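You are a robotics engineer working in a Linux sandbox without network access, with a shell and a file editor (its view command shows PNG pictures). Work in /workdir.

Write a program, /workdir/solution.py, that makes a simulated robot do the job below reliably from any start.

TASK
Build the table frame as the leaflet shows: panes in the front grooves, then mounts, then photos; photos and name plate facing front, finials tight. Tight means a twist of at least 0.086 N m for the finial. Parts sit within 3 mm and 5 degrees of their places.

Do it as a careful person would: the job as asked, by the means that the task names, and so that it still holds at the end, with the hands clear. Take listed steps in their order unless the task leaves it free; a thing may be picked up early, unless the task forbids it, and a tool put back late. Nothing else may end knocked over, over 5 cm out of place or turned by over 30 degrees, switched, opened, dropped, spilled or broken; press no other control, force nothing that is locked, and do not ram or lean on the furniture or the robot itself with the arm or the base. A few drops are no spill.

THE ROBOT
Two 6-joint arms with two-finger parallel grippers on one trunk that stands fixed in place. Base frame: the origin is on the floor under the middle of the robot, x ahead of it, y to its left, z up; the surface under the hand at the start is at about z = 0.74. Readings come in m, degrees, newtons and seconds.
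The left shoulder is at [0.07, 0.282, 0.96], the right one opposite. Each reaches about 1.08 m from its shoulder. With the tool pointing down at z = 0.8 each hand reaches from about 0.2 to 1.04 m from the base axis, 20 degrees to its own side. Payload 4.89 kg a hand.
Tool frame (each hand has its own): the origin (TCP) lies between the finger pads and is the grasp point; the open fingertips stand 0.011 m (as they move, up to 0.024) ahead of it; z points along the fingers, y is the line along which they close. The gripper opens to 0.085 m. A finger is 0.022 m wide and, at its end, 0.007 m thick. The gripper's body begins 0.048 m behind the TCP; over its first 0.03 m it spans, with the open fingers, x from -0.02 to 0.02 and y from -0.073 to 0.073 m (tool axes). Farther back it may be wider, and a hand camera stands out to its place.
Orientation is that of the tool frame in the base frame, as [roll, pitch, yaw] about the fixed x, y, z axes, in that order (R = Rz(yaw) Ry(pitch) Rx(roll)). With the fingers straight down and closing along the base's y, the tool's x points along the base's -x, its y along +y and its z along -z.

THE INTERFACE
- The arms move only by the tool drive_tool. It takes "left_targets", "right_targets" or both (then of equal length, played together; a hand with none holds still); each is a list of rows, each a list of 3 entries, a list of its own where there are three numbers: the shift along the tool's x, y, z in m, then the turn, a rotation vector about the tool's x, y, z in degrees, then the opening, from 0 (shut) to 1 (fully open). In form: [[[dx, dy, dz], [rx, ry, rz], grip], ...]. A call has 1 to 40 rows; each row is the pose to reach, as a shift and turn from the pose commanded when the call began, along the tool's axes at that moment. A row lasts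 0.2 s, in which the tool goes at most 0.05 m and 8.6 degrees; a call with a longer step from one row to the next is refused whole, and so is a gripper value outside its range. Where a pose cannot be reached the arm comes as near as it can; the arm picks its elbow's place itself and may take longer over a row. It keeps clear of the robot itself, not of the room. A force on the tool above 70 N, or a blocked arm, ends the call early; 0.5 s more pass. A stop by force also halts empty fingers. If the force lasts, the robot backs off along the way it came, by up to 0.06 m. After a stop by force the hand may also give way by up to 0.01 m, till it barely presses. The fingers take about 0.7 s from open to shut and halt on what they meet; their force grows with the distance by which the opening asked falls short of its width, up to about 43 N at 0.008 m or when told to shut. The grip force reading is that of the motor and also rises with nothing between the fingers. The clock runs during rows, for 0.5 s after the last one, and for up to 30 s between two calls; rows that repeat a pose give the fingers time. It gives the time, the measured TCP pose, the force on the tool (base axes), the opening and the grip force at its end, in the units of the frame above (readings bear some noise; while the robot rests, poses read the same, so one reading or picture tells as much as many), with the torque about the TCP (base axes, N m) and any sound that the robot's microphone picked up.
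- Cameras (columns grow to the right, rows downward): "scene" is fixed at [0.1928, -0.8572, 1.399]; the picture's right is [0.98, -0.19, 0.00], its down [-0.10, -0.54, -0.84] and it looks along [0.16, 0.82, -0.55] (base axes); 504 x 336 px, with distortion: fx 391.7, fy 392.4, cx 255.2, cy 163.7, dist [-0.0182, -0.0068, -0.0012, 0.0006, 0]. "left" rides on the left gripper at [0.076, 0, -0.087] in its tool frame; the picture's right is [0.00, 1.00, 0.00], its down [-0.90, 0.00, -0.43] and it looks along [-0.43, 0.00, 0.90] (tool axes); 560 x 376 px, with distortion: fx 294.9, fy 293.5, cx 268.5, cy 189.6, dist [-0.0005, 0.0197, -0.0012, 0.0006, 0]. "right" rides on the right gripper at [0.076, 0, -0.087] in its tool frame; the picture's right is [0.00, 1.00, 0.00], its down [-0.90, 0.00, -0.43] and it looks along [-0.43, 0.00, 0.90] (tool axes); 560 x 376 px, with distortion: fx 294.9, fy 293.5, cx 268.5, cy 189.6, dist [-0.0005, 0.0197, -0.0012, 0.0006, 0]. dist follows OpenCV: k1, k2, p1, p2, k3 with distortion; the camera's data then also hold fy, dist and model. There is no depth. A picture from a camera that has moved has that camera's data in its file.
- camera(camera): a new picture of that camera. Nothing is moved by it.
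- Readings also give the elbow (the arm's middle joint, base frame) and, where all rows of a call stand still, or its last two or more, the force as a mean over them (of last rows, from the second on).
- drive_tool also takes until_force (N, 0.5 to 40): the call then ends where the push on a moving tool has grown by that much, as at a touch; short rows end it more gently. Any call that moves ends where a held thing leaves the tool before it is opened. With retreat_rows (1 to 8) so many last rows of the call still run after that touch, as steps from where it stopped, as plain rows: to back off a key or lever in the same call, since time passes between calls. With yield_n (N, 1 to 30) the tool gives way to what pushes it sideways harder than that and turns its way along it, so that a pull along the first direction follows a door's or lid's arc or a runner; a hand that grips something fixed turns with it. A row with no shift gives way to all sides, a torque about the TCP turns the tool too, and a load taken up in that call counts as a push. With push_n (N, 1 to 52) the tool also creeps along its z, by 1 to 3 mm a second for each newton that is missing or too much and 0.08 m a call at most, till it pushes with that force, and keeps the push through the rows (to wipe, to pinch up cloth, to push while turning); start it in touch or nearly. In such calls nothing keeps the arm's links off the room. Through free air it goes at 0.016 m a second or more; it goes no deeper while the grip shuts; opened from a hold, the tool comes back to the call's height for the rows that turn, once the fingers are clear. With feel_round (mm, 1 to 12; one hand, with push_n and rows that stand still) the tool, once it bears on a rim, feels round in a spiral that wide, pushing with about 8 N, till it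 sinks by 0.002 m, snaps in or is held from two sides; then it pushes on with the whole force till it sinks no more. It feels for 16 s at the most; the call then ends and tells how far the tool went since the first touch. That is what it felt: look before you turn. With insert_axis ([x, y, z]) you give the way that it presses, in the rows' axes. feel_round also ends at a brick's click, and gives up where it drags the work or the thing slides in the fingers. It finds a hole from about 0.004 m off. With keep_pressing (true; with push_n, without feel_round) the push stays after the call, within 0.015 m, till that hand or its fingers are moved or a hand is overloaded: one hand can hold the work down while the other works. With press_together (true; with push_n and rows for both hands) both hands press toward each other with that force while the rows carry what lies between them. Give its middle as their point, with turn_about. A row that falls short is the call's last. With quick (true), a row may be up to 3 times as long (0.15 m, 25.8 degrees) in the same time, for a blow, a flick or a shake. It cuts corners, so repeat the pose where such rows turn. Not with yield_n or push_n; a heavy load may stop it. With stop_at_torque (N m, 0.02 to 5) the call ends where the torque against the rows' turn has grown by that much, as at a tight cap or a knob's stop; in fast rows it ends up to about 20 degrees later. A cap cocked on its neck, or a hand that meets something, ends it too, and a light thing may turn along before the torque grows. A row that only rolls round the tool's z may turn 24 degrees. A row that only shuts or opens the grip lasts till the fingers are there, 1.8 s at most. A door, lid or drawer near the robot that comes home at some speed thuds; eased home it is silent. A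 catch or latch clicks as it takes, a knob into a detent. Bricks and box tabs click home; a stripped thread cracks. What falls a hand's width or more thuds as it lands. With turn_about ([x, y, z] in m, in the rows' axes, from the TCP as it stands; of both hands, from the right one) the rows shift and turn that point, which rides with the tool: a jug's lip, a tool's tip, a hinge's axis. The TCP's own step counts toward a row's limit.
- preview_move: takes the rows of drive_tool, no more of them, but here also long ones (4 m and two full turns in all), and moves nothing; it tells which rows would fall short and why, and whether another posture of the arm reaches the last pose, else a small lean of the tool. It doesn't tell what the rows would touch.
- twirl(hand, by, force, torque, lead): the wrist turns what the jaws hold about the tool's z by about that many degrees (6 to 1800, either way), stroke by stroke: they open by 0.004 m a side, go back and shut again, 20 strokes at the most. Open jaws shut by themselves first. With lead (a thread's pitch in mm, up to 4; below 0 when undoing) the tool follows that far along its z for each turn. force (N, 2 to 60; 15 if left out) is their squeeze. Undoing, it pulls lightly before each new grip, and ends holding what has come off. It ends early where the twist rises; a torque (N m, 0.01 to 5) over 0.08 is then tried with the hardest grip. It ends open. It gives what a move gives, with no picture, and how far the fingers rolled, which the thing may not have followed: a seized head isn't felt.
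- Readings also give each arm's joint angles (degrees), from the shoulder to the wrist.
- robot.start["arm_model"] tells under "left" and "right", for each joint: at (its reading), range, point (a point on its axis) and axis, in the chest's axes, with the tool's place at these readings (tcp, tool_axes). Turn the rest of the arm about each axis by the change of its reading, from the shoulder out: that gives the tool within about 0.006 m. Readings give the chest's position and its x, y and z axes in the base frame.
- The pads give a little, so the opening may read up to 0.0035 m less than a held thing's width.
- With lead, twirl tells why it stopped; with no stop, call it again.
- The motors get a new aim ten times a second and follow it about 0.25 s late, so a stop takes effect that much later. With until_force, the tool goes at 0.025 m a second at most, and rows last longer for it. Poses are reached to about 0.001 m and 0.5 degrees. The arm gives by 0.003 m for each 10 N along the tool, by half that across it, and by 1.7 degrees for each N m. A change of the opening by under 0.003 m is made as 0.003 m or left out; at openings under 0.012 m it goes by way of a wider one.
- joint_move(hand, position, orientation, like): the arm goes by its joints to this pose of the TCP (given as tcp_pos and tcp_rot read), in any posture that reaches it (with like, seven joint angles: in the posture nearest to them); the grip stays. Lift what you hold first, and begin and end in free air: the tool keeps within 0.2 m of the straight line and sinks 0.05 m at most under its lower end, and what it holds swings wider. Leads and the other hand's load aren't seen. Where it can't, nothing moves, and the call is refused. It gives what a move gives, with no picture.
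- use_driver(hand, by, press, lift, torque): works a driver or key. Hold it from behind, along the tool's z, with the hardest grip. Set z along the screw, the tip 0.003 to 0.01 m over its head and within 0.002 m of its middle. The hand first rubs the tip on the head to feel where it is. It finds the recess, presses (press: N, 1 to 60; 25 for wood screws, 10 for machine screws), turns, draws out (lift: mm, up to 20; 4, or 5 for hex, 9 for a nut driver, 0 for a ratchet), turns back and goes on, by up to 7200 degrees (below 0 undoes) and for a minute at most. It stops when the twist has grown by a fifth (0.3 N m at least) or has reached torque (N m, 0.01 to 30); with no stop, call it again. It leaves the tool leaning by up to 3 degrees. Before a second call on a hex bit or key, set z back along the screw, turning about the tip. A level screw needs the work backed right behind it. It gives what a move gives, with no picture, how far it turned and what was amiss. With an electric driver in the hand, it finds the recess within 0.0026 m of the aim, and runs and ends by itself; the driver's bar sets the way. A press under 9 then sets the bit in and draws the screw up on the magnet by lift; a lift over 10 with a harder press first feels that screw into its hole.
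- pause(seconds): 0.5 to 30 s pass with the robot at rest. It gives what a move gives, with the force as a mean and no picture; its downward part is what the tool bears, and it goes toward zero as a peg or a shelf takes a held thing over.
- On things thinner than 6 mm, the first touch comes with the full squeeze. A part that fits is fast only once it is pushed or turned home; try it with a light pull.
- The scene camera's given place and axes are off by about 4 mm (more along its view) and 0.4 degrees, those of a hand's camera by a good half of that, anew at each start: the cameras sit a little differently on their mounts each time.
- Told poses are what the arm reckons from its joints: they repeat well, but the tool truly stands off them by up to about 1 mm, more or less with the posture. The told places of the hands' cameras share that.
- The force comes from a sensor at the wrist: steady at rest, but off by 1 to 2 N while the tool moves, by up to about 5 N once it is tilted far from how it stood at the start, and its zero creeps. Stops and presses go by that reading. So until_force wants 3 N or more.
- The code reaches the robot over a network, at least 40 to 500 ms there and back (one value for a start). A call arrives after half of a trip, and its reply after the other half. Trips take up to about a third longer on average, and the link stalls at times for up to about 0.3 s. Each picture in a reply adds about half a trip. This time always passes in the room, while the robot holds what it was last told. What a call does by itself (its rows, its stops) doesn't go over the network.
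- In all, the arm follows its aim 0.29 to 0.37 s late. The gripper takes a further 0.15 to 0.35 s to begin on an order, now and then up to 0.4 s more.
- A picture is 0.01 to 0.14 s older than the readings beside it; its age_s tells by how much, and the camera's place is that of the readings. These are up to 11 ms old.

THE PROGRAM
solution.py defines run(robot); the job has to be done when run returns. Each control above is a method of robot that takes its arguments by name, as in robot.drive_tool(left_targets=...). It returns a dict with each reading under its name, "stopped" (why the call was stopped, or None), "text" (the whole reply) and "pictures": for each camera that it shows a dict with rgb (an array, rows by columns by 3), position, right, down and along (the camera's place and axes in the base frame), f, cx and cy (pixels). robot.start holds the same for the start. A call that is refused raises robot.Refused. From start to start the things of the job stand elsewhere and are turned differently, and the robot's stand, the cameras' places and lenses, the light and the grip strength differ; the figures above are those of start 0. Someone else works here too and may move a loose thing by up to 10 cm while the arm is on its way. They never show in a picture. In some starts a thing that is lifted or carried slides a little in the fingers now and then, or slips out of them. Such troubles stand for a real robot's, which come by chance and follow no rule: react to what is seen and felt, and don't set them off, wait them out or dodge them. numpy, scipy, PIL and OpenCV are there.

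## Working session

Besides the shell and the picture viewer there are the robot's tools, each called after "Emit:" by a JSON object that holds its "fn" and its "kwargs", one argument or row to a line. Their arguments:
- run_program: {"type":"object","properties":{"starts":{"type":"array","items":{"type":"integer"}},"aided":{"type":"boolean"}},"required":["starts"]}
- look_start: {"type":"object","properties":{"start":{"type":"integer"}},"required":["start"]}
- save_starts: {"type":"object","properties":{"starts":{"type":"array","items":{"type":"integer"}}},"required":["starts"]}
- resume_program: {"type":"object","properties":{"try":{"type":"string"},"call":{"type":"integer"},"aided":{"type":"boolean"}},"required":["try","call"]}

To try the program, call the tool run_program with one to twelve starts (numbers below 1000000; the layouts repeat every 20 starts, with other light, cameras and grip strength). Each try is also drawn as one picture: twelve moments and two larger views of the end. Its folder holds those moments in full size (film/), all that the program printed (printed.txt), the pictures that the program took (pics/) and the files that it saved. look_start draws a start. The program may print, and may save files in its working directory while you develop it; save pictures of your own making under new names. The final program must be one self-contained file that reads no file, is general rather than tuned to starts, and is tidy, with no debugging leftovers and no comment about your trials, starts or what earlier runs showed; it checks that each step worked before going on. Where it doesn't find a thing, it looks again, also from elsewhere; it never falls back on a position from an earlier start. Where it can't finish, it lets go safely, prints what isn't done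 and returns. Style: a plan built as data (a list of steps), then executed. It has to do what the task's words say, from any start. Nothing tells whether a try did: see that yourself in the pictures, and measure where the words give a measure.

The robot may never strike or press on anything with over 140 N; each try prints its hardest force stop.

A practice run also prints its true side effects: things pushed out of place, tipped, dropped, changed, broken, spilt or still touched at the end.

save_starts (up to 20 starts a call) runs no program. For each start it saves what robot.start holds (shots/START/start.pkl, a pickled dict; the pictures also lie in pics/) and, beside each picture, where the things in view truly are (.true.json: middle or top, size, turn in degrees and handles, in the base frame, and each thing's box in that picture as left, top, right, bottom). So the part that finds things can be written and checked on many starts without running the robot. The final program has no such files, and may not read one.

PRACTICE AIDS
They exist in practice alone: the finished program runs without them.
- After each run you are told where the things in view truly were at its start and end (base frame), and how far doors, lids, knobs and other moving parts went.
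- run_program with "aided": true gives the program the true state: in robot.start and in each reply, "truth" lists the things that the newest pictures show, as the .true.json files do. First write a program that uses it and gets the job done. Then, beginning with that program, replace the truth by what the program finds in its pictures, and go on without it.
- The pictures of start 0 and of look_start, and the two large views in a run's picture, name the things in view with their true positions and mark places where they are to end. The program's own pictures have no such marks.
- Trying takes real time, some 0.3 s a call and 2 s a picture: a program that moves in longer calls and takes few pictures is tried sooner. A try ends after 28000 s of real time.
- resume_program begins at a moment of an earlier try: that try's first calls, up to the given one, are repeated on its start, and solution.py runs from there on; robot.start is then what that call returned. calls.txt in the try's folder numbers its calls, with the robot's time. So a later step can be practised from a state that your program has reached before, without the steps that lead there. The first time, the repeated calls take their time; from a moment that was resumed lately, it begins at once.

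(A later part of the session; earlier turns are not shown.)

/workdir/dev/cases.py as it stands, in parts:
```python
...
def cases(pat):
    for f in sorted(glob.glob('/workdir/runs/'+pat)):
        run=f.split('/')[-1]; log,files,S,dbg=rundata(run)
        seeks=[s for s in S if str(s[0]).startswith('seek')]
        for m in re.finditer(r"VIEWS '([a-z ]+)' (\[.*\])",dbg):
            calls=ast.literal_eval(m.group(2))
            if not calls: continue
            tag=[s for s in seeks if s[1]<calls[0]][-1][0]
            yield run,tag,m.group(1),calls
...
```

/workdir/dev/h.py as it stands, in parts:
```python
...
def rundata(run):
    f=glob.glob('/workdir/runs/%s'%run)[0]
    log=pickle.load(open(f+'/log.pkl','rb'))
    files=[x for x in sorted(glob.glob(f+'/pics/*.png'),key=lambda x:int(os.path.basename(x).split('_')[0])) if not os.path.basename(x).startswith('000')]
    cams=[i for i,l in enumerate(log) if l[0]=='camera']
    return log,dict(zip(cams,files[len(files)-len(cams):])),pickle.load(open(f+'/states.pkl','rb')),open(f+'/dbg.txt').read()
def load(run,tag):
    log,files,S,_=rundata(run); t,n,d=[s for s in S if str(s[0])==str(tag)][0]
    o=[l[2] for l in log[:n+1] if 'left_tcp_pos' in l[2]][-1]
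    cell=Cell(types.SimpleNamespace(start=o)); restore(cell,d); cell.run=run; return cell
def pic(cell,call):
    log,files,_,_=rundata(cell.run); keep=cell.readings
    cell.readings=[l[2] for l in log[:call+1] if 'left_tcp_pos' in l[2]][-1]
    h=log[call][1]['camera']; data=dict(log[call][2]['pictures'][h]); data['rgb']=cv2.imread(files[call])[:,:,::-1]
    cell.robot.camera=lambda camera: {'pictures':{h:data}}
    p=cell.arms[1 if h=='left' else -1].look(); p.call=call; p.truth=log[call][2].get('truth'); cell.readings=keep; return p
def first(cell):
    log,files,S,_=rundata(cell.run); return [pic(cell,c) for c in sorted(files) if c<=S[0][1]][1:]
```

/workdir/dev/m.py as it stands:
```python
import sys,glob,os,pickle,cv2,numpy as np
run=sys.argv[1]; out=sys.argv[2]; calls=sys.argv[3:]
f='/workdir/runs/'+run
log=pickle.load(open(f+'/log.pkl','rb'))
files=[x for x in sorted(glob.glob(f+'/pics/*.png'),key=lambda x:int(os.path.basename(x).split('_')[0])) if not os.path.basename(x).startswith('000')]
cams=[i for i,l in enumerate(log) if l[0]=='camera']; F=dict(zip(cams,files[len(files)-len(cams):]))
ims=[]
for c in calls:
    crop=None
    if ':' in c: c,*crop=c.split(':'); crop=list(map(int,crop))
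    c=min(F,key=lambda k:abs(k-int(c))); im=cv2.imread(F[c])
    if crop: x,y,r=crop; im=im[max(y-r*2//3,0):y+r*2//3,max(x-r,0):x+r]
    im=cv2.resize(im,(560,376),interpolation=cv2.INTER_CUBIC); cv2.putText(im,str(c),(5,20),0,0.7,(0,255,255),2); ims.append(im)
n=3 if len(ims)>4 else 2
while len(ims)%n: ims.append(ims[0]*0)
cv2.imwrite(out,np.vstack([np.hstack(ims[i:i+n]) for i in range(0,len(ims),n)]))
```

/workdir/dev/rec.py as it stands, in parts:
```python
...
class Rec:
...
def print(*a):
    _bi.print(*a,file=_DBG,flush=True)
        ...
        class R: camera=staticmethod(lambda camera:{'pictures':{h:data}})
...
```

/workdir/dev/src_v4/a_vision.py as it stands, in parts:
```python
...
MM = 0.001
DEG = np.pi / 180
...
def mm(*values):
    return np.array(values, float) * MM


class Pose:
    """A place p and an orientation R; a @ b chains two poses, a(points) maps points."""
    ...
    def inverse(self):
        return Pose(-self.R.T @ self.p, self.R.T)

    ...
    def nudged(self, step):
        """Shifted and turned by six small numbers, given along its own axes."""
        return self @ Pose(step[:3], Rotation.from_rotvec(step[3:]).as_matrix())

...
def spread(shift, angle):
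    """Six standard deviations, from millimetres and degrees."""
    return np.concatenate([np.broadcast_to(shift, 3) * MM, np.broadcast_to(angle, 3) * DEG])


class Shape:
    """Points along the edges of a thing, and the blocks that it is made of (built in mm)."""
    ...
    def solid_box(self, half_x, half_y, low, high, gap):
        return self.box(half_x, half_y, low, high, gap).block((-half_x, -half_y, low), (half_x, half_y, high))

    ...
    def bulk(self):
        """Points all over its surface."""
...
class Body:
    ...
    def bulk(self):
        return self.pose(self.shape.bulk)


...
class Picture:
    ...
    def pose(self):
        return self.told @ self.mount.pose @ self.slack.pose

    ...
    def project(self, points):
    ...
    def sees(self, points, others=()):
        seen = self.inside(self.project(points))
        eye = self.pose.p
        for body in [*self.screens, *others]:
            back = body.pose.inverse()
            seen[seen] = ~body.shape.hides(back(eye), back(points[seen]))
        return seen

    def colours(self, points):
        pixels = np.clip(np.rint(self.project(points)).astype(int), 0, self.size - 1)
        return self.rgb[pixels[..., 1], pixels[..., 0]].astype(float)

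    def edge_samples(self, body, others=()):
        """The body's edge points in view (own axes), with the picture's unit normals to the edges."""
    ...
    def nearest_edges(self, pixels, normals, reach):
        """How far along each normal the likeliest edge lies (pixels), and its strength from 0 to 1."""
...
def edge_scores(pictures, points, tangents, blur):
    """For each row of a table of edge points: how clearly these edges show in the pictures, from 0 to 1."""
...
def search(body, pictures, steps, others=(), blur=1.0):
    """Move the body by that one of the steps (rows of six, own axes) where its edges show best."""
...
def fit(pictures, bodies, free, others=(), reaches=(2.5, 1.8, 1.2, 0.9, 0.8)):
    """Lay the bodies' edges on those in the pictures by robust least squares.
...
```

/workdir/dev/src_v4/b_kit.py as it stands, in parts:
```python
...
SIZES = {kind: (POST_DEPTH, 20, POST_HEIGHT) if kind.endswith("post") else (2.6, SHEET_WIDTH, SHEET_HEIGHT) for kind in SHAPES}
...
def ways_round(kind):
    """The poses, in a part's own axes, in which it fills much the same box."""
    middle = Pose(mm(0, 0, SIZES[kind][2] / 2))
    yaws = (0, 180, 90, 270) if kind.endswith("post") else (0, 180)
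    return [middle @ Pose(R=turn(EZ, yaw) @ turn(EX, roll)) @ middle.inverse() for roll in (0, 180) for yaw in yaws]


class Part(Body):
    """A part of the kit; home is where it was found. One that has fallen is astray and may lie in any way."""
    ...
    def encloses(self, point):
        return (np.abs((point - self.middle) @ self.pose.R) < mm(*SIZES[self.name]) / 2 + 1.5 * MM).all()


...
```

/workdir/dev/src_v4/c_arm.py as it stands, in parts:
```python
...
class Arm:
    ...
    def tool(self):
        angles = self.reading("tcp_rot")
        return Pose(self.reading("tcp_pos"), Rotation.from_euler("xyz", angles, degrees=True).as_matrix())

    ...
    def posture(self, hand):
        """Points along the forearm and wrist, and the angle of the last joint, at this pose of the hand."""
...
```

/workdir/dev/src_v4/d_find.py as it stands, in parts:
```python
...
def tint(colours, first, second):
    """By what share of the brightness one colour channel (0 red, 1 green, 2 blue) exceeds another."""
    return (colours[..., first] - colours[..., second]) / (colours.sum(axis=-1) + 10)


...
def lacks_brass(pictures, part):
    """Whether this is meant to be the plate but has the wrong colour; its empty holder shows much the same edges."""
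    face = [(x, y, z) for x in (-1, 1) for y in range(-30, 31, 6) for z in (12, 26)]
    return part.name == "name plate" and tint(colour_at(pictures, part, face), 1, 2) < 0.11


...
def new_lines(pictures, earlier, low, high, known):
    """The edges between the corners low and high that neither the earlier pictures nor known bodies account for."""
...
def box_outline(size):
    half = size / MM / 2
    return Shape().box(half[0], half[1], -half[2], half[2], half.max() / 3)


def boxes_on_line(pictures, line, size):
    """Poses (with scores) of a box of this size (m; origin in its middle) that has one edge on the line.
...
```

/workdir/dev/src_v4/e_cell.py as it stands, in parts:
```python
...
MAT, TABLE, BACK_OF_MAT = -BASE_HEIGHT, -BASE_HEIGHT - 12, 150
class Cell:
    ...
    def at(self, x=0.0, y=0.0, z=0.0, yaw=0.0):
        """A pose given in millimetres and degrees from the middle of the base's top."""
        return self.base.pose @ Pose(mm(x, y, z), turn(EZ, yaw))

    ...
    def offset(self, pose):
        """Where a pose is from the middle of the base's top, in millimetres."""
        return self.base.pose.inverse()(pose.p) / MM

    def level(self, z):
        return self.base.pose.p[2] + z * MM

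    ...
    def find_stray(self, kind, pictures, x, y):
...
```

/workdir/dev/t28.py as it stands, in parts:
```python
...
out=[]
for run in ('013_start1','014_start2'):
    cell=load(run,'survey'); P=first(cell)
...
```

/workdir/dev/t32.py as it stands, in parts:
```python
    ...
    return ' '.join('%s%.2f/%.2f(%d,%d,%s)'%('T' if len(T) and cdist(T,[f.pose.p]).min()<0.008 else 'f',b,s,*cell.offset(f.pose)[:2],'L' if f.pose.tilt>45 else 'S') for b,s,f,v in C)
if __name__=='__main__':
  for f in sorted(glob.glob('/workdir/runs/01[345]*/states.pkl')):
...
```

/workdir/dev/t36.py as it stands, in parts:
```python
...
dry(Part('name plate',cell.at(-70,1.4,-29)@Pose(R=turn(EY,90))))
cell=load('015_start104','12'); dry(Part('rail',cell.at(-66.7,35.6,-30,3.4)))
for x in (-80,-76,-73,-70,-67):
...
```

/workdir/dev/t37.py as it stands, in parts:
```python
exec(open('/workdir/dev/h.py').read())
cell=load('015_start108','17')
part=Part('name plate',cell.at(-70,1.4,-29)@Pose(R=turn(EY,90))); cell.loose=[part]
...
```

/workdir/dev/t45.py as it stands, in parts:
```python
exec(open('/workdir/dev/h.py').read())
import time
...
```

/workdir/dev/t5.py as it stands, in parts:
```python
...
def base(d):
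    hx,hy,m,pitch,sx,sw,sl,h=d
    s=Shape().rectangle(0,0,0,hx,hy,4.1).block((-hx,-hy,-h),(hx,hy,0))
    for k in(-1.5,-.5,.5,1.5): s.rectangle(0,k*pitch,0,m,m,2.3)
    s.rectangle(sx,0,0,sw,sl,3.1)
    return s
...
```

```bash
cd /workdir && cat > dev/t47.py <<'E'
# benchmark of locate alone on stray parts
exec(open('/workdir/dev/h.py').read())
import re,ast,builtins,time
C=[('014_start16',67,(-29,-81,10)),('014_start16',150,(-104,-180,-6)),('014_start16',275,(-74,-222,-10)),('014_start16',444,(34,-236,-11)),('014_start16',521,(-36,92,10)),('014_start16',673,(-51,4,-7)),('014_start16',738,(-26,386,-29)),
('014_start17',67,(-26,-163,83)),('014_start17',413,(98,-345,14)),('014_start17',521,(-42,124,4)),
('014_start18',67,(-18,-138,83)),('014_start18',183,(-233,-239,-2)),('014_start18',237,(-75,489,-32)),('014_start18',388,(18,-341,8)),('014_start18',550,(133,-261,-29)),
('014_start19',162,(-160,-245,63)),('014_start19',255,(-11,158,77)),('014_start19',342,(-13,-224,32)),('014_start19',499,(120,-251,-19)),('014_start19',631,(-48,274,-11)),
('014_start2',103,(1,-92,10)),('014_start2',311,(112,178,-11)),('014_start2',516,(23,-285,-19)),('014_start2',710,(130,-113,-29)),('014_start2',787,(-46,102,21)),
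('015_start100',574,(-150,3,-23)),('015_start102',1061,(-14,578,-41)),('015_start104',431,(-75,35,-24)),('015_start104',804,(-72,-37,-14)),('015_start108',621,(-55,2,-29)),
('018_start127',269,'?'),('022_start140',310,'?'),('022_start140',394,'?'),('022_start140',2433,'?'),('022_start142',287,'?'),('022_start142',376,'?'),('022_start142',681,'?'),('022_start143',88,'?'),('022_start143',108,'?'),('022_start143',1332,'?'),
('022_start141',220,None),('022_start141',244,None),('022_start141',266,None),('022_start141',298,None),('022_start141',331,None),('022_start141',443,None),('022_start141',568,None)]
def case(run,n,cache={}):
    log,files,S,dbg=rundata(run)
    kind,calls=next((m.group(1),c) for m in re.finditer(r"VIEWS '([a-z ]+)' (\[.*\])",dbg) for c in [ast.literal_eval(m.group(2))] if c and c[0]>n)
    cell=load(run,'seek%d'%n)
    if run not in cache: cache.clear(); cache[run]=first(cell)
    cell.first_pictures=cache[run]
    P=[pic(cell,c) for c in calls]
    fit(P, cell.frame + cell.loose, {p.slack: spread(0.5, 0.05) for p in P})
    if cell.fallen: x,y,_=cell.offset(Pose(cell.fallen[0].middle))
    else: x,y=cell.offset(Pose(P[0].pose.p))[:2]
    return cell,kind,P,x,y
if __name__=='__main__':
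  for i in eval(sys.argv[1]):
    if i>=len(C): break
    run,n,T=C[i]; cell,kind,P,x,y=case(run,n)
    out=[]; print=lambda *a: out.append(' '.join(str(x) for x in a))
    t=time.time(); part=cell.find_stray(kind,P,x,y); print=builtins.print
    m=part and cell.offset(Pose(part.middle)).round().astype(int).tolist()
    v='?' if T=='?' else ('OK' if not part else 'GHOST') if T is None else 'MISS' if not part else 'OK' if np.linalg.norm(np.subtract(m,T))<3.5 else 'BAD'
    print(i,run[4:],n,kind,v,m,T if v in('BAD','MISS') else '',[re.search(r'\[.*?\]',o).group(0) for o in out if 'locate' in o][-1:],round(time.time()-t),flush=True)
E
(OMP_NUM_THREADS=1 python3 dev/t47.py "range(0,24)" > /tmp/b0.txt 2>&1 &) ; OMP_NUM_THREADS=1 timeout 570 python3 dev/t47.py "range(24,50)" > /tmp/b1.txt 2>&1; cat /tmp/b0.txt /tmp/b1.txt | cut -c1-170
```

```text
0 start16 67 double post OK [-27, -80, 9]  ['[1.02 1.02 0.99 0.99 0.96 0.96]'] 60
1 start16 150 end post OK [-104, -179, -6]  ['[1.19 1.13 1.09 1.06 1.04 1.01]'] 23
2 start16 275 hill photo OK [-74, -222, -10]  ['[1.55 1.04 0.89 0.85 0.85 0.8 ]'] 21
3 start16 444 mount OK [34, -236, -10]  ['[1.39 1.07 0.96 0.88 0.79 0.78]'] 10
4 start16 521 pane OK [-36, 93, 11]  ['[1.23 1.16 1.14 1.09 1.08 1.07]'] 27
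5 start16 673 name plate OK [-52, 4, -7]  ['[1.56 1.19]'] 17
6 start16 738 name plate OK [-26, 386, -29]  ['[1.66 1.44 1.2  1.06 1.06 1.01]'] 6
7 start17 67 double post OK [-26, -163, 84]  ['[1.21 1.21 1.14 1.14 1.09 1.09]'] 38
8 start17 413 mount OK [97, -345, 14]  ['[1.08 1.08 0.96 0.96 0.92 0.81]'] 9
9 start17 521 pane BAD [4, -111, 67] (-42, 124, 4) ['[1.15 1.13 1.12 1.1  0.73 0.67]'] 25
10 start18 67 double post OK [-17, -138, 84]  ['[1.15 1.15 1.09 1.09 0.78 0.78]'] 39
11 start18 183 end post OK [-234, -239, -1]  ['[1.2  1.15 1.12 1.12 1.08 1.08]'] 18
12 start18 237 end post OK [-74, 489, -31]  ['[1.21 1.2  1.15 1.12 1.1  1.09]'] 21
13 start18 388 hill photo OK [18, -342, 7]  ['[1.31 1.29 0.98 0.97 0.94 0.93]'] 20
14 start18 550 mount OK [133, -261, -29]  ['[1.46 1.45 0.93 0.91 0.89 0.87]'] 11
15 start19 162 end post OK [-160, -245, 64]  ['[1.2  1.13 1.08 0.98 0.96 0.92]'] 12
16 start19 255 end post OK [-11, 158, 78]  ['[1.09 0.96 0.91 0.9  0.9  0.86]'] 13
17 start19 342 hill photo OK [-14, -225, 33]  ['[1.02 1.01 1.   0.81 0.76 0.72]'] 19
18 start19 499 mount OK [120, -251, -19]  ['[1.46 1.08 1.03 0.94 0.91 0.83]'] 12
19 start19 631 pane BAD [120, -250, -17] (-48, 274, -11) ['[1.24 1.21 1.2  1.07 1.07 1.04]'] 24
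24 start2 787 pane BAD [130, -113, -29] (-46, 102, 21) ['[1.36 1.19 0.97 0.95 0.94 0.89]'] 30
25 start100 574 name plate OK [-150, 3, -22]  ['[1.47 1.45 1.   0.99 0.9  0.87]'] 18
26 start102 1061 name plate OK [-14, 578, -41]  ['[1.5  1.03 0.95 0.77 0.68]'] 5
27 start104 431 rail MISS None (-75, 35, -24) ['[0.94 0.94 0.88 0.86 0.85 0.83]'] 27
28 start104 804 name plate OK [-72, -37, -13]  ['[1.56 1.04]'] 21
29 start108 621 name plate OK [-55, 2, -29]  ['[1.33 0.83 0.75 0.73 0.68]'] 16
30 start127 269 mount ? [17, -278, -29]  ['[1.5  1.49 1.49 1.28 0.97 0.92]'] 29
31 start140 310 sunset photo ? [-79, -368, -15]  ['[1.47 1.47 1.46 1.46 0.87 0.78]'] 8
32 start140 394 mount ? [37, 182, 28]  ['[1.28 1.27 1.16 0.95 0.83 0.75]'] 23
33 start140 2433 name plate ? [-139, 16, -29]  ['[1.54 1.19 1.14 1.08 0.96 0.95]'] 16
34 start142 287 mount ? [102, 250, 34]  ['[0.99 0.87 0.78 0.74 0.68 0.67]'] 8
35 start142 376 mount ? [4, -1, 72]  ['[1.07 1.04 0.97 0.94 0.94 0.92]'] 17
36 start142 681 pane ? [-9, 366, -6]  ['[1.06 0.98 0.76 0.71 0.69 0.67]'] 9
37 start143 88 end post ? [4, -40, 35]  ['[1.1  0.96 0.96 0.94 0.94 0.85]'] 11
38 start143 108 end post ? [-131, -251, 63]  ['[1.14 1.08 1.02 0.93 0.93 0.93]'] 30
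39 start143 1332 name plate ? [-138, 3, -29]  ['[1.44 1.43 1.16 1.02 0.92 0.77]'] 17
40 start141 220 end post OK None  ['[0.79 0.77 0.73 0.73 0.72 0.69]'] 26
41 start141 244 end post GHOST [25, 28, 22]  ['[1.13 0.97 0.8  0.8  0.8  0.79]'] 13
42 start141 266 end post GHOST [-165, 75, 197]  ['[1.09 1.08 1.05 1.03 1.02 1.02]'] 25
43 start141 298 end post GHOST [18, -166, 44]  ['[1.01 0.95 0.95 0.93 0.93 0.91]'] 22
44 start141 331 end post GHOST [-173, -141, 188]  ['[1.06 0.98 0.9  0.88 0.86 0.85]'] 15
45 start141 443 end post GHOST [-1, 67, 57]  ['[0.99 0.98 0.94 0.93 0.82 0.79]'] 13
46 start141 568 end post GHOST [8, 44, 45]  ['[1.2  1.13 1.13 1.09 1.07 1.05]'] 12
```

```bash
cd /workdir && cat /tmp/b0.txt | tail -4 | cut -c1-150; cat > dev/t48.py <<'E'
# cache box candidates for the locate benchmark
exec(open('/workdir/dev/t47.py').read().split("if __name__")[0])
os.makedirs('/tmp/boxes',exist_ok=True)
for i in eval(sys.argv[1]):
    if i>=len(C): break
    run,n,T=C[i]; cell,kind,P,x,y=case(run,n)
    low, high = cell.at(x - 250, y - 280, TABLE - 4).p, cell.at(min(x + 250, 280), y + 280, 290).p
    lines = new_lines(P, cell.first_pictures, low, high, cell.known)
    boxes = [box for line in lines[:80] for box in boxes_on_line(P, line, mm(*SIZES[kind]))]
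    boxes.sort(key=lambda b:-b[0])
    pickle.dump([(s,b.p,b.R) for s,b in boxes],open('/tmp/boxes/%d.pkl'%i,'wb'))
    if isinstance(T,tuple):
        d=[np.linalg.norm(cell.offset(b)-T) for s,b in boxes]; k=next((k for k,e in enumerate(d) if e<5),None)
        print(i,kind,len(lines),len(boxes),'rank',k,k is not None and round(boxes[k][0],2),'top',round(boxes[0][0],2),flush=True)
E
(OMP_NUM_THREADS=1 python3 dev/t48.py "range(0,24)" > /tmp/b0.txt 2>&1 &) ; OMP_NUM_THREADS=1 timeout 570 python3 dev/t48.py "range(24,50)" > /tmp/b1.txt 2>&1; sleep 20; cat /tmp/b0.txt /tmp/b1.txt | cut -c1-170
```

```text
20 start2 103 double post BAD [1, -93, 6] (1, -92, 10) ['[1.08 1.08 1.05 1.05 1.01 1.01]'] 40
21 start2 311 end post BAD [-188, 246, 92] (112, 178, -11) ['[0.96 0.95 0.92 0.9  0.89 0.89]'] 20
22 start2 516 hill photo OK [23, -286, -19]  ['[1.49 1.48 1.47 0.88 0.88 0.84]'] 21
23 start2 710 mount OK [130, -113, -29]  ['[1.49 1.48 1.28 1.14 1.01 1.  ]'] 12
0 double post 457 468 rank 0 0.51 top 0.51
1 end post 239 480 rank 0 0.53 top 0.53
2 hill photo 424 936 rank 0 0.7 top 0.7
3 mount 349 936 rank 0 0.79 top 0.79
4 pane 550 936 rank 1 0.58 top 0.58
5 name plate 526 804 rank 0 0.68 top 0.68
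6 name plate 320 744 rank 0 0.75 top 0.75
7 double post 476 468 rank 0 0.57 top 0.57
8 mount 355 960 rank 0 0.6 top 0.6
9 pane 558 912 rank 17 0.54 top 0.58
10 double post 425 468 rank 0 0.51 top 0.51
11 end post 248 480 rank 0 0.49 top 0.49
12 end post 338 468 rank 0 0.56 top 0.56
13 hill photo 461 936 rank 0 0.68 top 0.68
14 mount 329 954 rank 0 0.78 top 0.78
15 end post 217 462 rank 0 0.56 top 0.56
16 end post 291 462 rank 1 0.47 top 0.5
17 hill photo 402 912 rank 0 0.54 top 0.54
18 mount 382 960 rank 0 0.76 top 0.76
19 pane 485 936 rank None False top 0.67
20 double post 483 474 rank 3 0.51 top 0.55
21 end post 350 474 rank 0 0.48 top 0.48
22 hill photo 457 894 rank 0 0.7 top 0.7
23 mount 351 924 rank 0 0.74 top 0.74
24 pane 507 906 rank 2 0.58 top 0.61
25 name plate 398 852 rank 0 0.75 top 0.75
26 name plate 210 726 rank 0 0.59 top 0.59
27 rail 429 480 rank None False top 0.55
28 name plate 533 654 rank 0 0.75 top 0.75
29 name plate 505 810 rank 0 0.63 top 0.63
```

```bash
cd /workdir && cat > dev/t49.py <<'E'
exec(open('/workdir/dev/t47.py').read().split("if __name__")[0])
def depth_in(shape, points):
    return np.minimum(points - shape.blocks[:, :1], shape.blocks[:, 1:] - points).min(axis=-1).max(initial=-1)
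def edge_pixels(picture, body, others):
    points, normals = picture.edge_samples(body, others)
    return picture.project(body.pose(points)), normals
def fresh_share(pictures, part, known, trees):
    found=total=old=0
    for picture,(pixels0,normals0,tree) in zip(pictures,trees):
        pixels,normals=edge_pixels(picture,part,known)
        if not len(pixels): continue
        d,near=tree.query(pixels,k=6,distance_upper_bound=5); near=near%len(pixels0)
        same=((d<5)&(np.abs(((pixels0[near]-pixels[:,None])*normals[:,None]).sum(-1))<1.3)&(np.abs((normals0[near]*normals[:,None]).sum(-1))>0.95)).any(axis=1)
        offset,strength=picture.nearest_edges(pixels,normals,0.8)
        found+=(strength*(np.abs(offset)<0.9))[~same].sum(); total+=(~same).sum(); old+=same.sum()
    return found/max(total,1),old/max(total+old,1)
for i in eval(sys.argv[1]):
    if i>=len(C): break
    run,n,T=C[i]; cell,kind,P,x,y=case(run,n); known=cell.known; earlier=cell.first_pictures
    boxes=[(s,Pose(p,R)) for s,p,R in pickle.load(open('/tmp/boxes/%d.pkl'%i,'rb'))]
    size, middle = mm(*SIZES[kind]), Pose(mm(0, 0, SIZES[kind][2] / 2)); outline=box_outline(size); tried=[]; found=[]
    solid=Shape().solid_box(*(np.array(SIZES[kind][:2])/2),-SIZES[kind][2]/2,SIZES[kind][2]/2,5).bulk
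    trees=[]
    for p in P:
        e=[edge_pixels(p,b,known) for b in known if len(b.shape.points)]; px=np.vstack([a for a,b in e]+[np.full((1,2),-99)]); nn=np.vstack([b for a,b in e]+[np.zeros((1,2))]); trees.append((px,nn,cKDTree(px)))
    around_=cKDTree(np.vstack([b.bulk for b in known]))
    t=time.time()
    for k,(s,box) in enumerate(boxes):
        if len(tried)==12: break
        pts=box(solid); z=pts[:,2].min()
        if z<cell.level(TABLE-4) or any(body.encloses(box.p) for body in known if isinstance(body, Part)) or any(np.linalg.norm(box.p - place) < 4 * MM for place in tried): continue
        pen=max(depth_in(b.shape,b.pose.inverse()(pts)) for b in cell.frame if len(b.shape.blocks))/MM
        gap=min(z-cell.level(MAT),around_.query(pts)[0].min())/MM
        if pen>4 or gap>(25 if kind.endswith('post') else 7): continue
        tried.append(box.p); res=[]
        for way in ways_round(kind) if kind.endswith("post") else [Pose()]:
            part = Part(kind, box @ middle.inverse() @ way)
            share = fit(P, [part], {part: spread(3, 3)}, known, reaches=(2.5, 1.5, 1, 0.8))[part]
            res.append((share,part))
        share,part=max(res,key=lambda r:r[0])
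        points, tangents = (part.pose @ middle)(outline.points)[None], outline.tangents @ part.pose.R.T
        now, before = (edge_scores(views, points, tangents, 1.2)[0] for views in (P, earlier))
        fr,old=fresh_share(P,part,known,trees)
        faces=part.bulk[::3]; col=np.vstack([p.colours(faces)[p.sees(faces,[part,*known])] for p in P]); 
        found.append((k,cell.offset(Pose(part.middle)).round().astype(int).tolist(),share,now,before,fr,old,pen,gap,np.median(tint(col,0,1)) if len(col) else 0,(tint(col,0,1)>0.03).mean() if len(col) else 0,lacks_brass(P,part)))
    pickle.dump((kind,T,found),open('/tmp/boxes/r%d.pkl'%i,'wb'))
E
(OMP_NUM_THREADS=1 python3 dev/t49.py "range(0,24)" > /tmp/b0.txt 2>&1 &) ; OMP_NUM_THREADS=1 timeout 575 python3 dev/t49.py "range(24,50)" > /tmp/b1.txt 2>&1; cat /tmp/b0.txt /tmp/b1.txt | tail; ls /tmp/boxes/r* | wc -l
```

```text
41
```

```bash
cd /workdir && sleep 100; cat > dev/t50.py <<'E'
import pickle,glob,numpy as np
for i in range(50):
    try: kind,T,F=pickle.load(open('/tmp/boxes/r%d.pkl'%i,'rb'))
    except FileNotFoundError: continue
    F=[f for f in F if not f[-1]]
    sc=lambda f: f[5]+f[3]-f[4]
    fmt=lambda f: f and '#%d %s sh%.2f now%.2f bef%.2f fr%.2f old%.2f red%.2f =%.2f'%(f[0],str(f[1]).replace(' ',''),*f[2:7],f[10],sc(f))
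    F.sort(key=lambda f:-sc(f))
    ref=T if isinstance(T,tuple) else F[0][1] if T=='?' and F else (999,)*3
    good=[f for f in F if np.linalg.norm(np.subtract(f[1],ref))<5]; bad=[f for f in F if np.linalg.norm(np.subtract(f[1],ref))>25]
    print(i,kind[:6],'?' if T=='?' else '',fmt(good[0] if good else None),'|',fmt(bad[0] if bad else None))
E
python3 dev/t50.py
```

```text
0 double  #2 [-29,-80,8] sh0.73 now0.48 bef0.28 fr0.72 old0.10 red0.98 =0.92 | #55 [-25,-79,36] sh0.51 now0.44 bef0.16 fr0.48 old0.12 red0.92 =0.75
1 end po  #0 [-104,-179,-6] sh0.77 now0.52 bef0.10 fr0.77 old0.00 red0.97 =1.19 | #26 [-222,70,19] sh0.54 now0.46 bef0.25 fr0.54 old0.00 red0.94 =0.75
2 hill p  #0 [-74,-222,-10] sh0.95 now0.70 bef0.10 fr0.95 old0.04 red0.98 =1.54 | #21 [-219,-85,21] sh0.54 now0.44 bef0.28 fr0.55 old0.00 red0.63 =0.71
3 mount  #0 [34,-236,-10] sh0.85 now0.79 bef0.25 fr0.85 old0.00 red0.08 =1.39 | #52 [171,-141,15] sh0.46 now0.51 bef0.22 fr0.44 old0.00 red0.46 =0.74
4 pane  #1 [-36,93,11] sh0.83 now0.58 bef0.18 fr0.83 old0.23 red0.23 =1.23 | #29 [-218,236,26] sh0.46 now0.49 bef0.19 fr0.46 old0.00 red0.77 =0.76
5 name p  #0 [-52,4,-7] sh0.99 now0.67 bef0.10 fr0.99 old0.01 red0.86 =1.56 | None
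6 name p  #0 [-26,386,-28] sh0.99 now0.75 bef0.08 fr0.99 old0.00 red0.61 =1.66 | None
7 double  #0 [-26,-163,84] sh0.76 now0.58 bef0.13 fr0.76 old0.02 red0.94 =1.21 | #14 [128,181,72] sh0.63 now0.40 bef0.17 fr0.63 old0.00 red0.94 =0.86
8 mount  #0 [97,-345,14] sh0.78 now0.59 bef0.29 fr0.78 old0.00 red0.43 =1.08 | #17 [209,2,10] sh0.50 now0.54 bef0.32 fr0.50 old0.00 red0.62 =0.72
9 pane  #17 [-43,123,2] sh0.76 now0.52 bef0.16 fr0.77 old0.06 red0.23 =1.14 | #3 [-219,247,26] sh0.37 now0.52 bef0.26 fr0.37 old0.00 red0.88 =0.63
10 double  #0 [-17,-138,84] sh0.73 now0.51 bef0.09 fr0.72 old0.04 red0.92 =1.14 | #61 [-174,-226,133] sh0.47 now0.34 bef0.08 fr0.47 old0.02 red0.38 =0.73
11 end po  #0 [-234,-239,-1] sh0.76 now0.49 bef0.05 fr0.76 old0.00 red0.93 =1.20 | #42 [-225,-243,23] sh0.43 now0.42 bef0.06 fr0.43 old0.00 red0.80 =0.79
12 end po  #0 [-74,489,-31] sh0.77 now0.51 bef0.07 fr0.77 old0.00 red0.99 =1.21 | #46 [-71,488,-7] sh0.45 now0.49 bef0.05 fr0.45 old0.01 red0.99 =0.89
13 hill p  #7 [18,-342,7] sh0.82 now0.67 bef0.17 fr0.82 old0.03 red0.04 =1.31 | #11 [-3,-319,40] sh0.58 now0.50 bef0.10 fr0.59 old0.00 red0.07 =0.99
14 mount  #21 [133,-261,-29] sh0.84 now0.78 bef0.15 fr0.83 old0.00 red0.09 =1.45 | #63 [172,-145,14] sh0.51 now0.52 bef0.21 fr0.49 old0.00 red0.33 =0.80
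15 end po  #0 [-160,-245,64] sh0.85 now0.56 bef0.20 fr0.85 old0.00 red0.90 =1.21 | #18 [3,-28,60] sh0.42 now0.35 bef0.06 fr0.16 old0.43 red0.94 =0.45
16 end po  #1 [-11,158,78] sh0.73 now0.48 bef0.12 fr0.73 old0.06 red0.94 =1.10 | #18 [-188,246,92] sh0.61 now0.40 bef0.10 fr0.61 old0.00 red0.78 =0.91
17 hill p  #0 [-14,-225,33] sh0.58 now0.55 bef0.12 fr0.74 old0.07 red0.63 =1.17 | #38 [-14,-250,56] sh0.48 now0.40 bef0.11 fr0.50 old0.04 red0.47 =0.78
18 mount  #0 [120,-251,-19] sh0.82 now0.76 bef0.12 fr0.81 old0.00 red0.24 =1.45 | #118 [228,19,29] sh0.42 now0.43 bef0.14 fr0.42 old0.00 red0.44 =0.71
19 pane  None | #0 [120,-250,-17] sh0.68 now0.68 bef0.12 fr0.68 old0.00 red0.24 =1.23
20 double  #11 [1,-93,11] sh0.75 now0.46 bef0.16 fr0.74 old0.04 red1.00 =1.04 | #9 [-146,267,39] sh0.66 now0.53 bef0.29 fr0.32 old0.60 red0.28 =0.56
21 end po  #0 [113,179,-12] sh0.60 now0.44 bef0.09 fr0.62 old0.01 red0.95 =0.98 | #13 [-188,246,92] sh0.63 now0.44 bef0.11 fr0.63 old0.00 red0.79 =0.96
22 hill p  #0 [23,-286,-19] sh0.94 now0.70 bef0.14 fr0.94 old0.02 red0.00 =1.49 | #35 [44,-270,-18] sh0.61 now0.44 bef0.12 fr0.61 old0.03 red0.04 =0.93
23 mount  #0 [130,-113,-29] sh0.86 now0.74 bef0.11 fr0.86 old0.00 red0.11 =1.49 | None
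24 pane  #2 [-46,101,22] sh0.84 now0.61 bef0.26 fr0.84 old0.03 red0.07 =1.19 | #0 [130,-113,-28] sh0.90 now0.57 bef0.12 fr0.90 old0.00 red0.17 =1.36
25 name p  #0 [-150,3,-22] sh0.95 now0.75 bef0.23 fr0.95 old0.00 red0.91 =1.46 | None
26 name p  #0 [-14,578,-40] sh0.93 now0.60 bef0.04 fr0.93 old0.00 red1.00 =1.50 | #127 [-22,573,-16] sh0.46 now0.37 bef0.06 fr0.46 old0.00 red1.00 =0.76
27 rail  None | #21 [-7,-50,147] sh0.62 now0.52 bef0.20 fr0.31 old0.65 red0.33 =0.63
28 name p  #0 [-72,-37,-13] sh0.97 now0.76 bef0.17 fr0.98 old0.19 red0.87 =1.57 | None
29 name p  #0 [-55,2,-29] sh0.98 now0.62 bef0.26 fr0.98 old0.01 red0.64 =1.33 | #101 [-54,9,-5] sh0.42 now0.41 bef0.17 fr0.37 old0.11 red0.63 =0.61
30 mount ? #25 [17,-278,-28] sh0.88 now0.76 bef0.14 fr0.87 old0.00 red0.06 =1.50 | #83 [27,-278,0] sh0.38 now0.52 bef0.10 fr0.38 old0.00 red0.03 =0.79
31 sunset ? #21 [-79,-368,-15] sh0.96 now0.69 bef0.18 fr0.96 old0.00 red0.79 =1.47 | #51 [-87,-356,16] sh0.46 now0.43 bef0.20 fr0.47 old0.00 red0.76 =0.71
32 mount ? #0 [37,182,28] sh0.82 now0.57 bef0.12 fr0.82 old0.02 red0.16 =1.27 | #1 [-218,235,19] sh0.42 now0.53 bef0.21 fr0.42 old0.00 red0.64 =0.74
33 name p ? #0 [-139,16,-28] sh0.98 now0.76 bef0.21 fr0.98 old0.00 red0.63 =1.54 | None
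34 mount ? #0 [102,250,34] sh0.71 now0.52 bef0.24 fr0.72 old0.03 red0.29 =1.00 | #31 [103,269,53] sh0.56 now0.43 bef0.30 fr0.57 old0.09 red0.27 =0.69
35 mount ? #33 [4,-1,72] sh0.69 now0.51 bef0.12 fr0.37 old0.87 red0.51 =0.75 | #0 [2,34,181] sh0.44 now0.59 bef0.14 fr0.29 old0.40 red0.44 =0.74
36 pane ? #12 [-9,366,-6] sh0.72 now0.49 bef0.15 fr0.72 old0.00 red0.05 =1.06 | #0 [94,364,53] sh0.54 now0.56 bef0.35 fr0.54 old0.00 red0.29 =0.76
37 end po ? #34 [106,-218,114] sh0.62 now0.38 bef0.23 fr0.55 old0.16 red0.36 =0.70 | #6 [-3,-77,70] sh0.46 now0.43 bef0.09 fr0.15 old0.55 red1.00 =0.49
38 end po ? #16 [-131,-251,63] sh0.86 now0.51 bef0.22 fr0.86 old0.01 red0.87 =1.14 | #1 [196,-219,-2] sh0.70 now0.70 bef0.38 fr0.70 old0.00 red0.63 =1.02
39 name p ? #0 [-138,3,-28] sh0.99 now0.75 bef0.30 fr0.99 old0.00 red0.52 =1.44 | None
40 end po  None | #45 [153,105,28] sh0.49 now0.31 bef0.23 fr0.48 old0.00 red0.57 =0.56
41 end po  None | #12 [109,338,99] sh0.47 now0.39 bef0.27 fr0.46 old0.07 red0.86 =0.59
42 end po  None | #3 [96,300,63] sh0.45 now0.52 bef0.16 fr0.32 old0.29 red0.55 =0.68
43 end po  None | #81 [13,338,101] sh0.49 now0.38 bef0.20 fr0.48 old0.10 red0.46 =0.66
44 end po  None | #72 [197,82,40] sh0.51 now0.32 bef0.17 fr0.51 old0.00 red0.29 =0.66
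45 end po  None | #34 [107,293,114] sh0.49 now0.38 bef0.20 fr0.49 old0.01 red0.89 =0.66
46 end po  None | #6 [121,357,79] sh0.41 now0.38 bef0.26 fr0.42 old0.02 red1.00 =0.54
```

```bash
cd /workdir && cat > dev/t51.py <<'E'
exec(open('/workdir/dev/t47.py').read().split("if __name__")[0])
i=int(sys.argv[1]); run,n,T=C[i]; cell,kind,P,x,y=case(run,n)
low, high = cell.at(x - 250, y - 280, TABLE - 4).p, cell.at(min(x + 250, 280), y + 280, 290).p
lines = new_lines(P, cell.first_pictures, low, high, cell.known)
B=cell.base.pose.inverse()
c=np.array(eval(sys.argv[2]))
for k,l in enumerate(lines[:150]):
    q=B(l)/MM
    if np.linalg.norm(q.mean(0)-c)<100: print(k,q.round().astype(int).tolist(),round(np.linalg.norm(q[0]-q[1])))
boxes=[(s,Pose(p,R)) for s,p,R in pickle.load(open('/tmp/boxes/%d.pkl'%i,'rb'))]
print([(k,round(s,2),cell.offset(b).round().astype(int).tolist()) for k,(s,b) in enumerate(boxes[:60]) if np.linalg.norm(cell.offset(b)-c)<70])
E
python3 dev/t51.py 35 "(20,20,60)" | head -40; python3 dev/m.py 022_start142 v/a.png 378:410:190:110 382:130:110:110 393 395:360:240:110
```

```text
0 [[3, -39, 131], [2, 23, 131]] 62
1 [[9, -16, 131], [10, 26, 133]] 42
2 [[1, 14, 133], [2, -42, 134]] 56
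3 [[10, -19, 129], [11, 42, 131]] 61
4 [[-1, 96, 137], [-1, 55, 138]] 40
5 [[16, 46, 108], [15, 13, 110]] 34
6 [[7, -19, 133], [8, 31, 136]] 50
7 [[14, 19, 107], [13, -6, 107]] 25
8 [[12, -8, 127], [14, 31, 127]] 39
9 [[2, 30, 106], [2, -28, 106]] 58
11 [[4, 33, 137], [5, -43, 134]] 76
13 [[3, -16, 137], [3, -39, 138]] 23
16 [[2, 4, 136], [2, 41, 137]] 37
17 [[12, 52, 138], [11, 36, 157]] 24
18 [[12, 77, 57], [23, 84, -33]] 91
24 [[13, 72, 113], [22, 66, 97]] 19
27 [[14, 57, 140], [16, 31, 147]] 27
28 [[13, -6, 107], [15, 55, 104]] 61
37 [[-3, 97, 105], [-3, 78, 101]] 19
38 [[13, -6, 113], [17, 53, 105]] 60
44 [[17, 53, 115], [15, 22, 118]] 31
49 [[25, 11, -4], [20, 31, 8]] 24
51 [[22, -3, 93], [21, 31, 93]] 34
52 [[29, 66, 48], [16, 74, 75]] 32
54 [[-6, 68, 35], [-5, 127, 35]] 59
56 [[15, 29, 157], [16, 57, 126]] 41
57 [[-5, 116, 46], [-4, 70, 42]] 46
59 [[17, 36, 120], [20, 11, 114]] 26
62 [[15, 11, 80], [19, -10, 73]] 22
65 [[15, 32, 103], [25, 7, 85]] 33
66 [[13, 76, 75], [21, 80, -18]] 93
76 [[-5, 97, 58], [-5, 116, 57]] 19
85 [[-5, 101, 56], [-4, 108, 78]] 23
97 [[30, 68, 18], [21, 69, 79]] 61
98 [[24, 22, 103], [20, 48, 111]] 28
105 [[17, 45, 116], [22, 16, 106]] 32
108 [[-58, -26, 103], [-57, 25, 103]] 51
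110 [[18, 53, 99], [24, -7, 89]] 61
112 [[-58, -25, 100], [-58, 24, 101]] 49
113 [[21, -1, -8], [22, 33, -10]] 34
```

View /workdir/v/a.png

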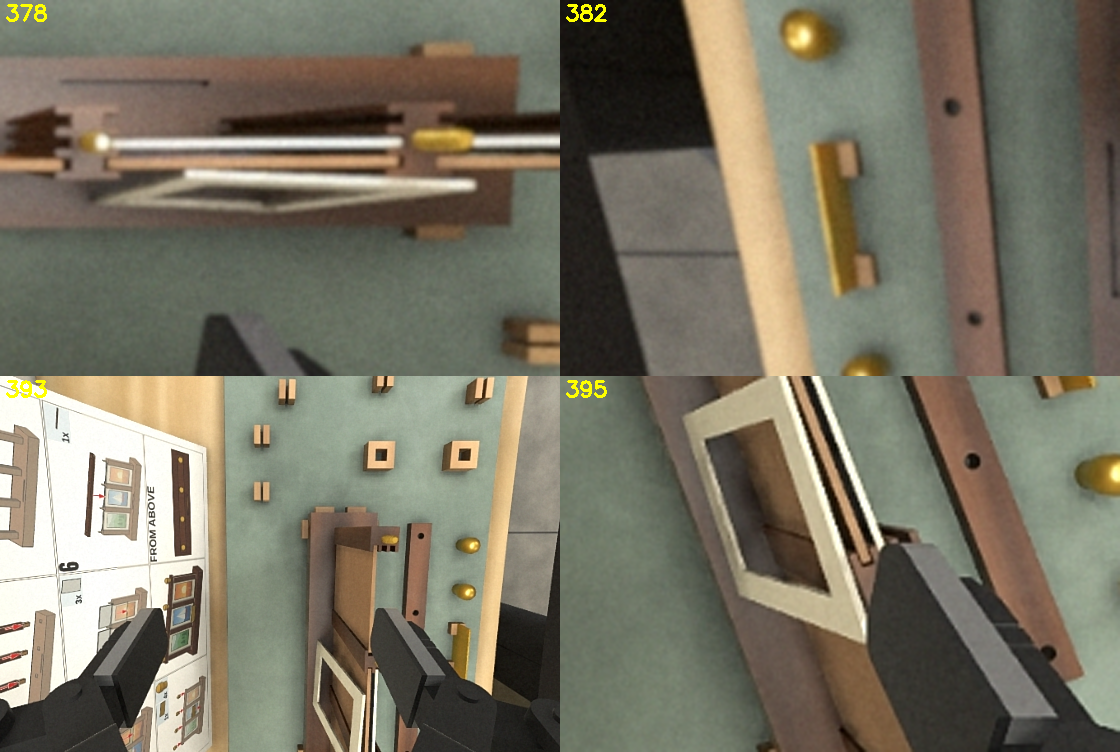

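```bash
cd /workdir && cat > dev/t52.py <<'E'
exec(open('/workdir/dev/h.py').read())
import re
for run in sys.argv[1:]:
    log,files,S,dbg=rundata(run); cell=load(run,'survey'); seen=0
    for i,(name,kw,o) in enumerate(log):
        t=o.get('text','')
        if name=='drive_tool' and ('out of reach' in t or 'leant' in t or 'blocked' in t):
            h='left' if 'left_targets' in kw else 'right'; cell.readings=o; arm=cell.arms[1 if h=='left' else -1]
            prev=[l[2] for l in log[:i] if 'left_tcp_pos' in l[2]][-1]; cell.readings=prev; p0=arm.tool; cell.readings=o
            r=kw[h+'_targets'][-1]; goal=p0.nudged(np.r_[r[0],np.array(r[1])*DEG]); P=arm.posture(arm.tool); G=arm.posture(goal)
            extra=[l for l in t.split('\n') if not l.startswith(('left','right','chest','clock','truth','done'))]
            print(run[-3:],i,h,'at',arm.tool.p.round(3),'z',arm.tool.R[:,2],'goal',goal.p.round(3),goal.R[:,2],'tw',round(G.twist),'span',round(G.span,2),'maxlink',P.links.max(0),o[h+'_joint angles'],'|',' '.join(extra)[:170]); seen+=1
            if seen>7: break
E
python3 dev/t52.py 022_start143 022_start142 022_start140 018_start121 018_start124 | cut -c1-420; python3 -c "
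import pickle
s=pickle.load(open('/workdir/runs/022_start143/log.pkl','rb'))[0][2]
print([(j['range']) for j in s['arm_model']['left']['joints']] if 'joints' in s['arm_model']['left'] else s['arm_model']['left'])"
```

```text
143 678 left at [ 0.28 -0.25  1.02] z [ 0.42 -0.   -0.91] goal [ 0.28 -0.25  0.83] [ 0.42 -0.   -0.91] tw 67 span 0.57 maxlink [0.26 0.07 1.28] [68.7, 26.4, 0.0, 81.0, 117.1, 112.9, 66.0] | 
143 701 left at [ 0.28 -0.24  0.98] z [ 0.41 -0.1  -0.91] goal [ 0.28 -0.24  0.83] [ 0.41 -0.1  -0.91] tw 50 span 0.54 maxlink [0.26 0.09 1.26] [67.5, 25.3, 0.0, 90.6, 131.3, 109.8, 50.1] | 
143 1412 right at [ 0.43 -0.13  1.22] z [-0.01  0.71 -0.71] goal [ 0.43 -0.09  1.18] [-0.01  0.71 -0.71] tw 175 span 0.48 maxlink [ 0.43 -0.22  1.4 ] [-2.5, -16.8, 0.0, 102.2, 81.9, 45.2, 175.7] | 
143 1424 left at [0.42 0.02 1.19] z [-0.01 -0.91 -0.41] goal [0.42 0.01 1.18] [ 0.   -0.91 -0.41] tw -179 span 0.41 maxlink [0.42 0.41 1.32] [6.9, -12.7, 0.0, 119.4, 120.8, 25.1, 175.0] | 
143 1426 left at [0.42 0.01 1.19] z [ 0.03 -0.9  -0.44] goal [0.42 0.01 1.18] [ 0.01 -0.91 -0.41] tw -179 span 0.41 maxlink [0.41 0.4  1.31] [9.2, -12.3, 0.0, 120.0, 129.2, 28.0, -175.7] | 
143 1427 left at [0.42 0.01 1.19] z [ 0.03 -0.9  -0.43] goal [0.42 0.01 1.18] [ 0.   -0.91 -0.41] tw -179 span 0.41 maxlink [0.41 0.4  1.31] [9.2, -12.1, 0.0, 120.4, 130.0, 27.5, -175.3] | 
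143 1428 left at [0.42 0.01 1.19] z [ 0.03 -0.9  -0.43] goal [0.41 0.05 1.21] [ 0.03 -0.9  -0.43] tw 171 span 0.42 maxlink [0.41 0.4  1.31] [8.8, -12.5, 0.0, 120.2, 128.8, 27.4, -175.9] | 
142 446 left at [0.67 0.22 1.03] z [-0.5   0.32 -0.81] goal [0.7  0.23 0.87] [-0.57  0.32 -0.76] tw -89 span 0.76 maxlink [0.79 0.32 1.29] [11.3, 43.5, 0.0, 43.9, 53.1, 102.7, -82.3] | the left wrist leant on something, up to 351 N stops so far: 1 stopped in row 8 (left hand): the arm was blocked; the commanded pose is now the measured one
142 447 left at [0.66 0.21 1.06] z [-0.5   0.32 -0.8 ] goal [0.69 0.2  1.07] [-0.5   0.32 -0.81] tw -81 span 0.8 maxlink [0.79 0.31 1.31] [12.0, 44.7, 0.0, 38.4, 48.1, 102.2, -81.8] | the left wrist leant on something, up to 69 N hardest press of base, trunk or arm so far: 68 N stops so far: 2 stopped in row 6 (left hand): the arm was blocked; the comm
142 463 left at [0.69 0.22 1.03] z [-0.46  0.32 -0.83] goal [0.7  0.23 0.87] [-0.57  0.32 -0.76] tw 90 span 0.76 maxlink [0.8  0.33 1.29] [10.5, 44.8, 0.0, 41.5, 54.6, 103.2, 78.2] | the left wrist leant on something, up to 40 N hardest press of base, trunk or arm so far: 68 N stops so far: 3, the hardest at 70 N stopped in row 22 (left hand): the for
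142 464 left at [0.67 0.22 1.04] z [-0.47  0.32 -0.83] goal [0.71 0.21 1.07] [-0.46  0.32 -0.83] tw 79 span 0.81 maxlink [0.79 0.33 1.29] [10.7, 42.6, 0.0, 45.1, 55.6, 103.0, 78.3] | the left wrist leant on something, up to 67 N hardest press of base, trunk or arm so far: 68 N stops so far: 4, the hardest at 70 N stopped in row 3 (left hand): the arm 
142 480 left at [0.67 0.2  1.04] z [-0.51  0.33 -0.8 ] goal [0.7  0.21 0.87] [-0.57  0.32 -0.76] tw -89 span 0.76 maxlink [0.8  0.31 1.29] [12.2, 47.1, 0.0, 37.4, 49.2, 102.2, -82.5] | the left wrist leant on something, up to 41 N hardest press of base, trunk or arm so far: 68 N stops so far: 5, the hardest at 70 N stopped in row 8 (left hand): the forc
142 481 left at [0.66 0.2  1.04] z [-0.52  0.33 -0.79] goal [0.7  0.19 1.08] [-0.51  0.33 -0.8 ] tw -82 span 0.82 maxlink [0.79 0.31 1.29] [12.4, 45.0, 0.0, 41.0, 50.0, 102.0, -82.3] | the left wrist leant on something, up to 75 N hardest press of base, trunk or arm so far: 75 N stops so far: 6, the hardest at 70 N stopped in row 2 (left hand): the arm 
142 497 left at [0.68 0.23 1.03] z [-0.49  0.33 -0.81] goal [0.71 0.25 0.87] [-0.57  0.32 -0.76] tw -91 span 0.76 maxlink [0.8  0.33 1.29] [10.2, 44.8, 0.0, 41.7, 52.6, 103.4, -82.0] | the left wrist leant on something, up to 32 N hardest press of base, trunk or arm so far: 75 N stops so far: 7, the hardest at 70 N stopped in row 8 (left hand): the forc
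142 498 left at [0.67 0.23 1.04] z [-0.5   0.33 -0.8 ] goal [0.7  0.21 1.08] [-0.49  0.33 -0.81] tw -81 span 0.81 maxlink [0.79 0.33 1.29] [10.5, 42.8, 0.0, 44.8, 53.1, 103.3, -81.7] | the left wrist leant on something, up to 69 N hardest press of base, trunk or arm so far: 75 N stops so far: 8, the hardest at 70 N stopped in row 3 (left hand): the arm 
{'at': [-13.52, 16.74, 0.0, 88.82, 105.57, 90.0, -13.51], 'range': [[-170.0, 170.0], [-95.0, 112.0], [0.0, 0.0], [2.0, 164.0], [-66.0, 273.0], [-170.0, 170.0], [-175.0, 175.0]], 'point': [[0.06, 0.42, 0.0], [0.0923, 0.2858, 0.0], [0.0923, 0.2858, 0.0], [0.1807, 0.4418, 0.407], [0.5478, 0.5301, 0.3018], [0.5775, 0.4066, 0.3018], [0.6748, 0.43, 0.2018]], 'axis': [[0.0, 0.0, -1.0], [-0.2338, 0.9723, 0.0], [0.0, 0.0, 0.0], [-0.2338, 0.9723, 0.0], [0.2338, -0.9723, 0.0], [0.9723, 0.2338, 0.0002], [-0.0002, -0.0001, 1.0]], 'slides': [False, False, False, False, False, False, False], 'tcp': [0.6748, 0.43, 0.0598], 'tool_axes': [[-1.0, -0.0002, -0.0002], [-0.0002, 1.0, 0.0001], [0.0002, 0.0001, -1.0]]}
```

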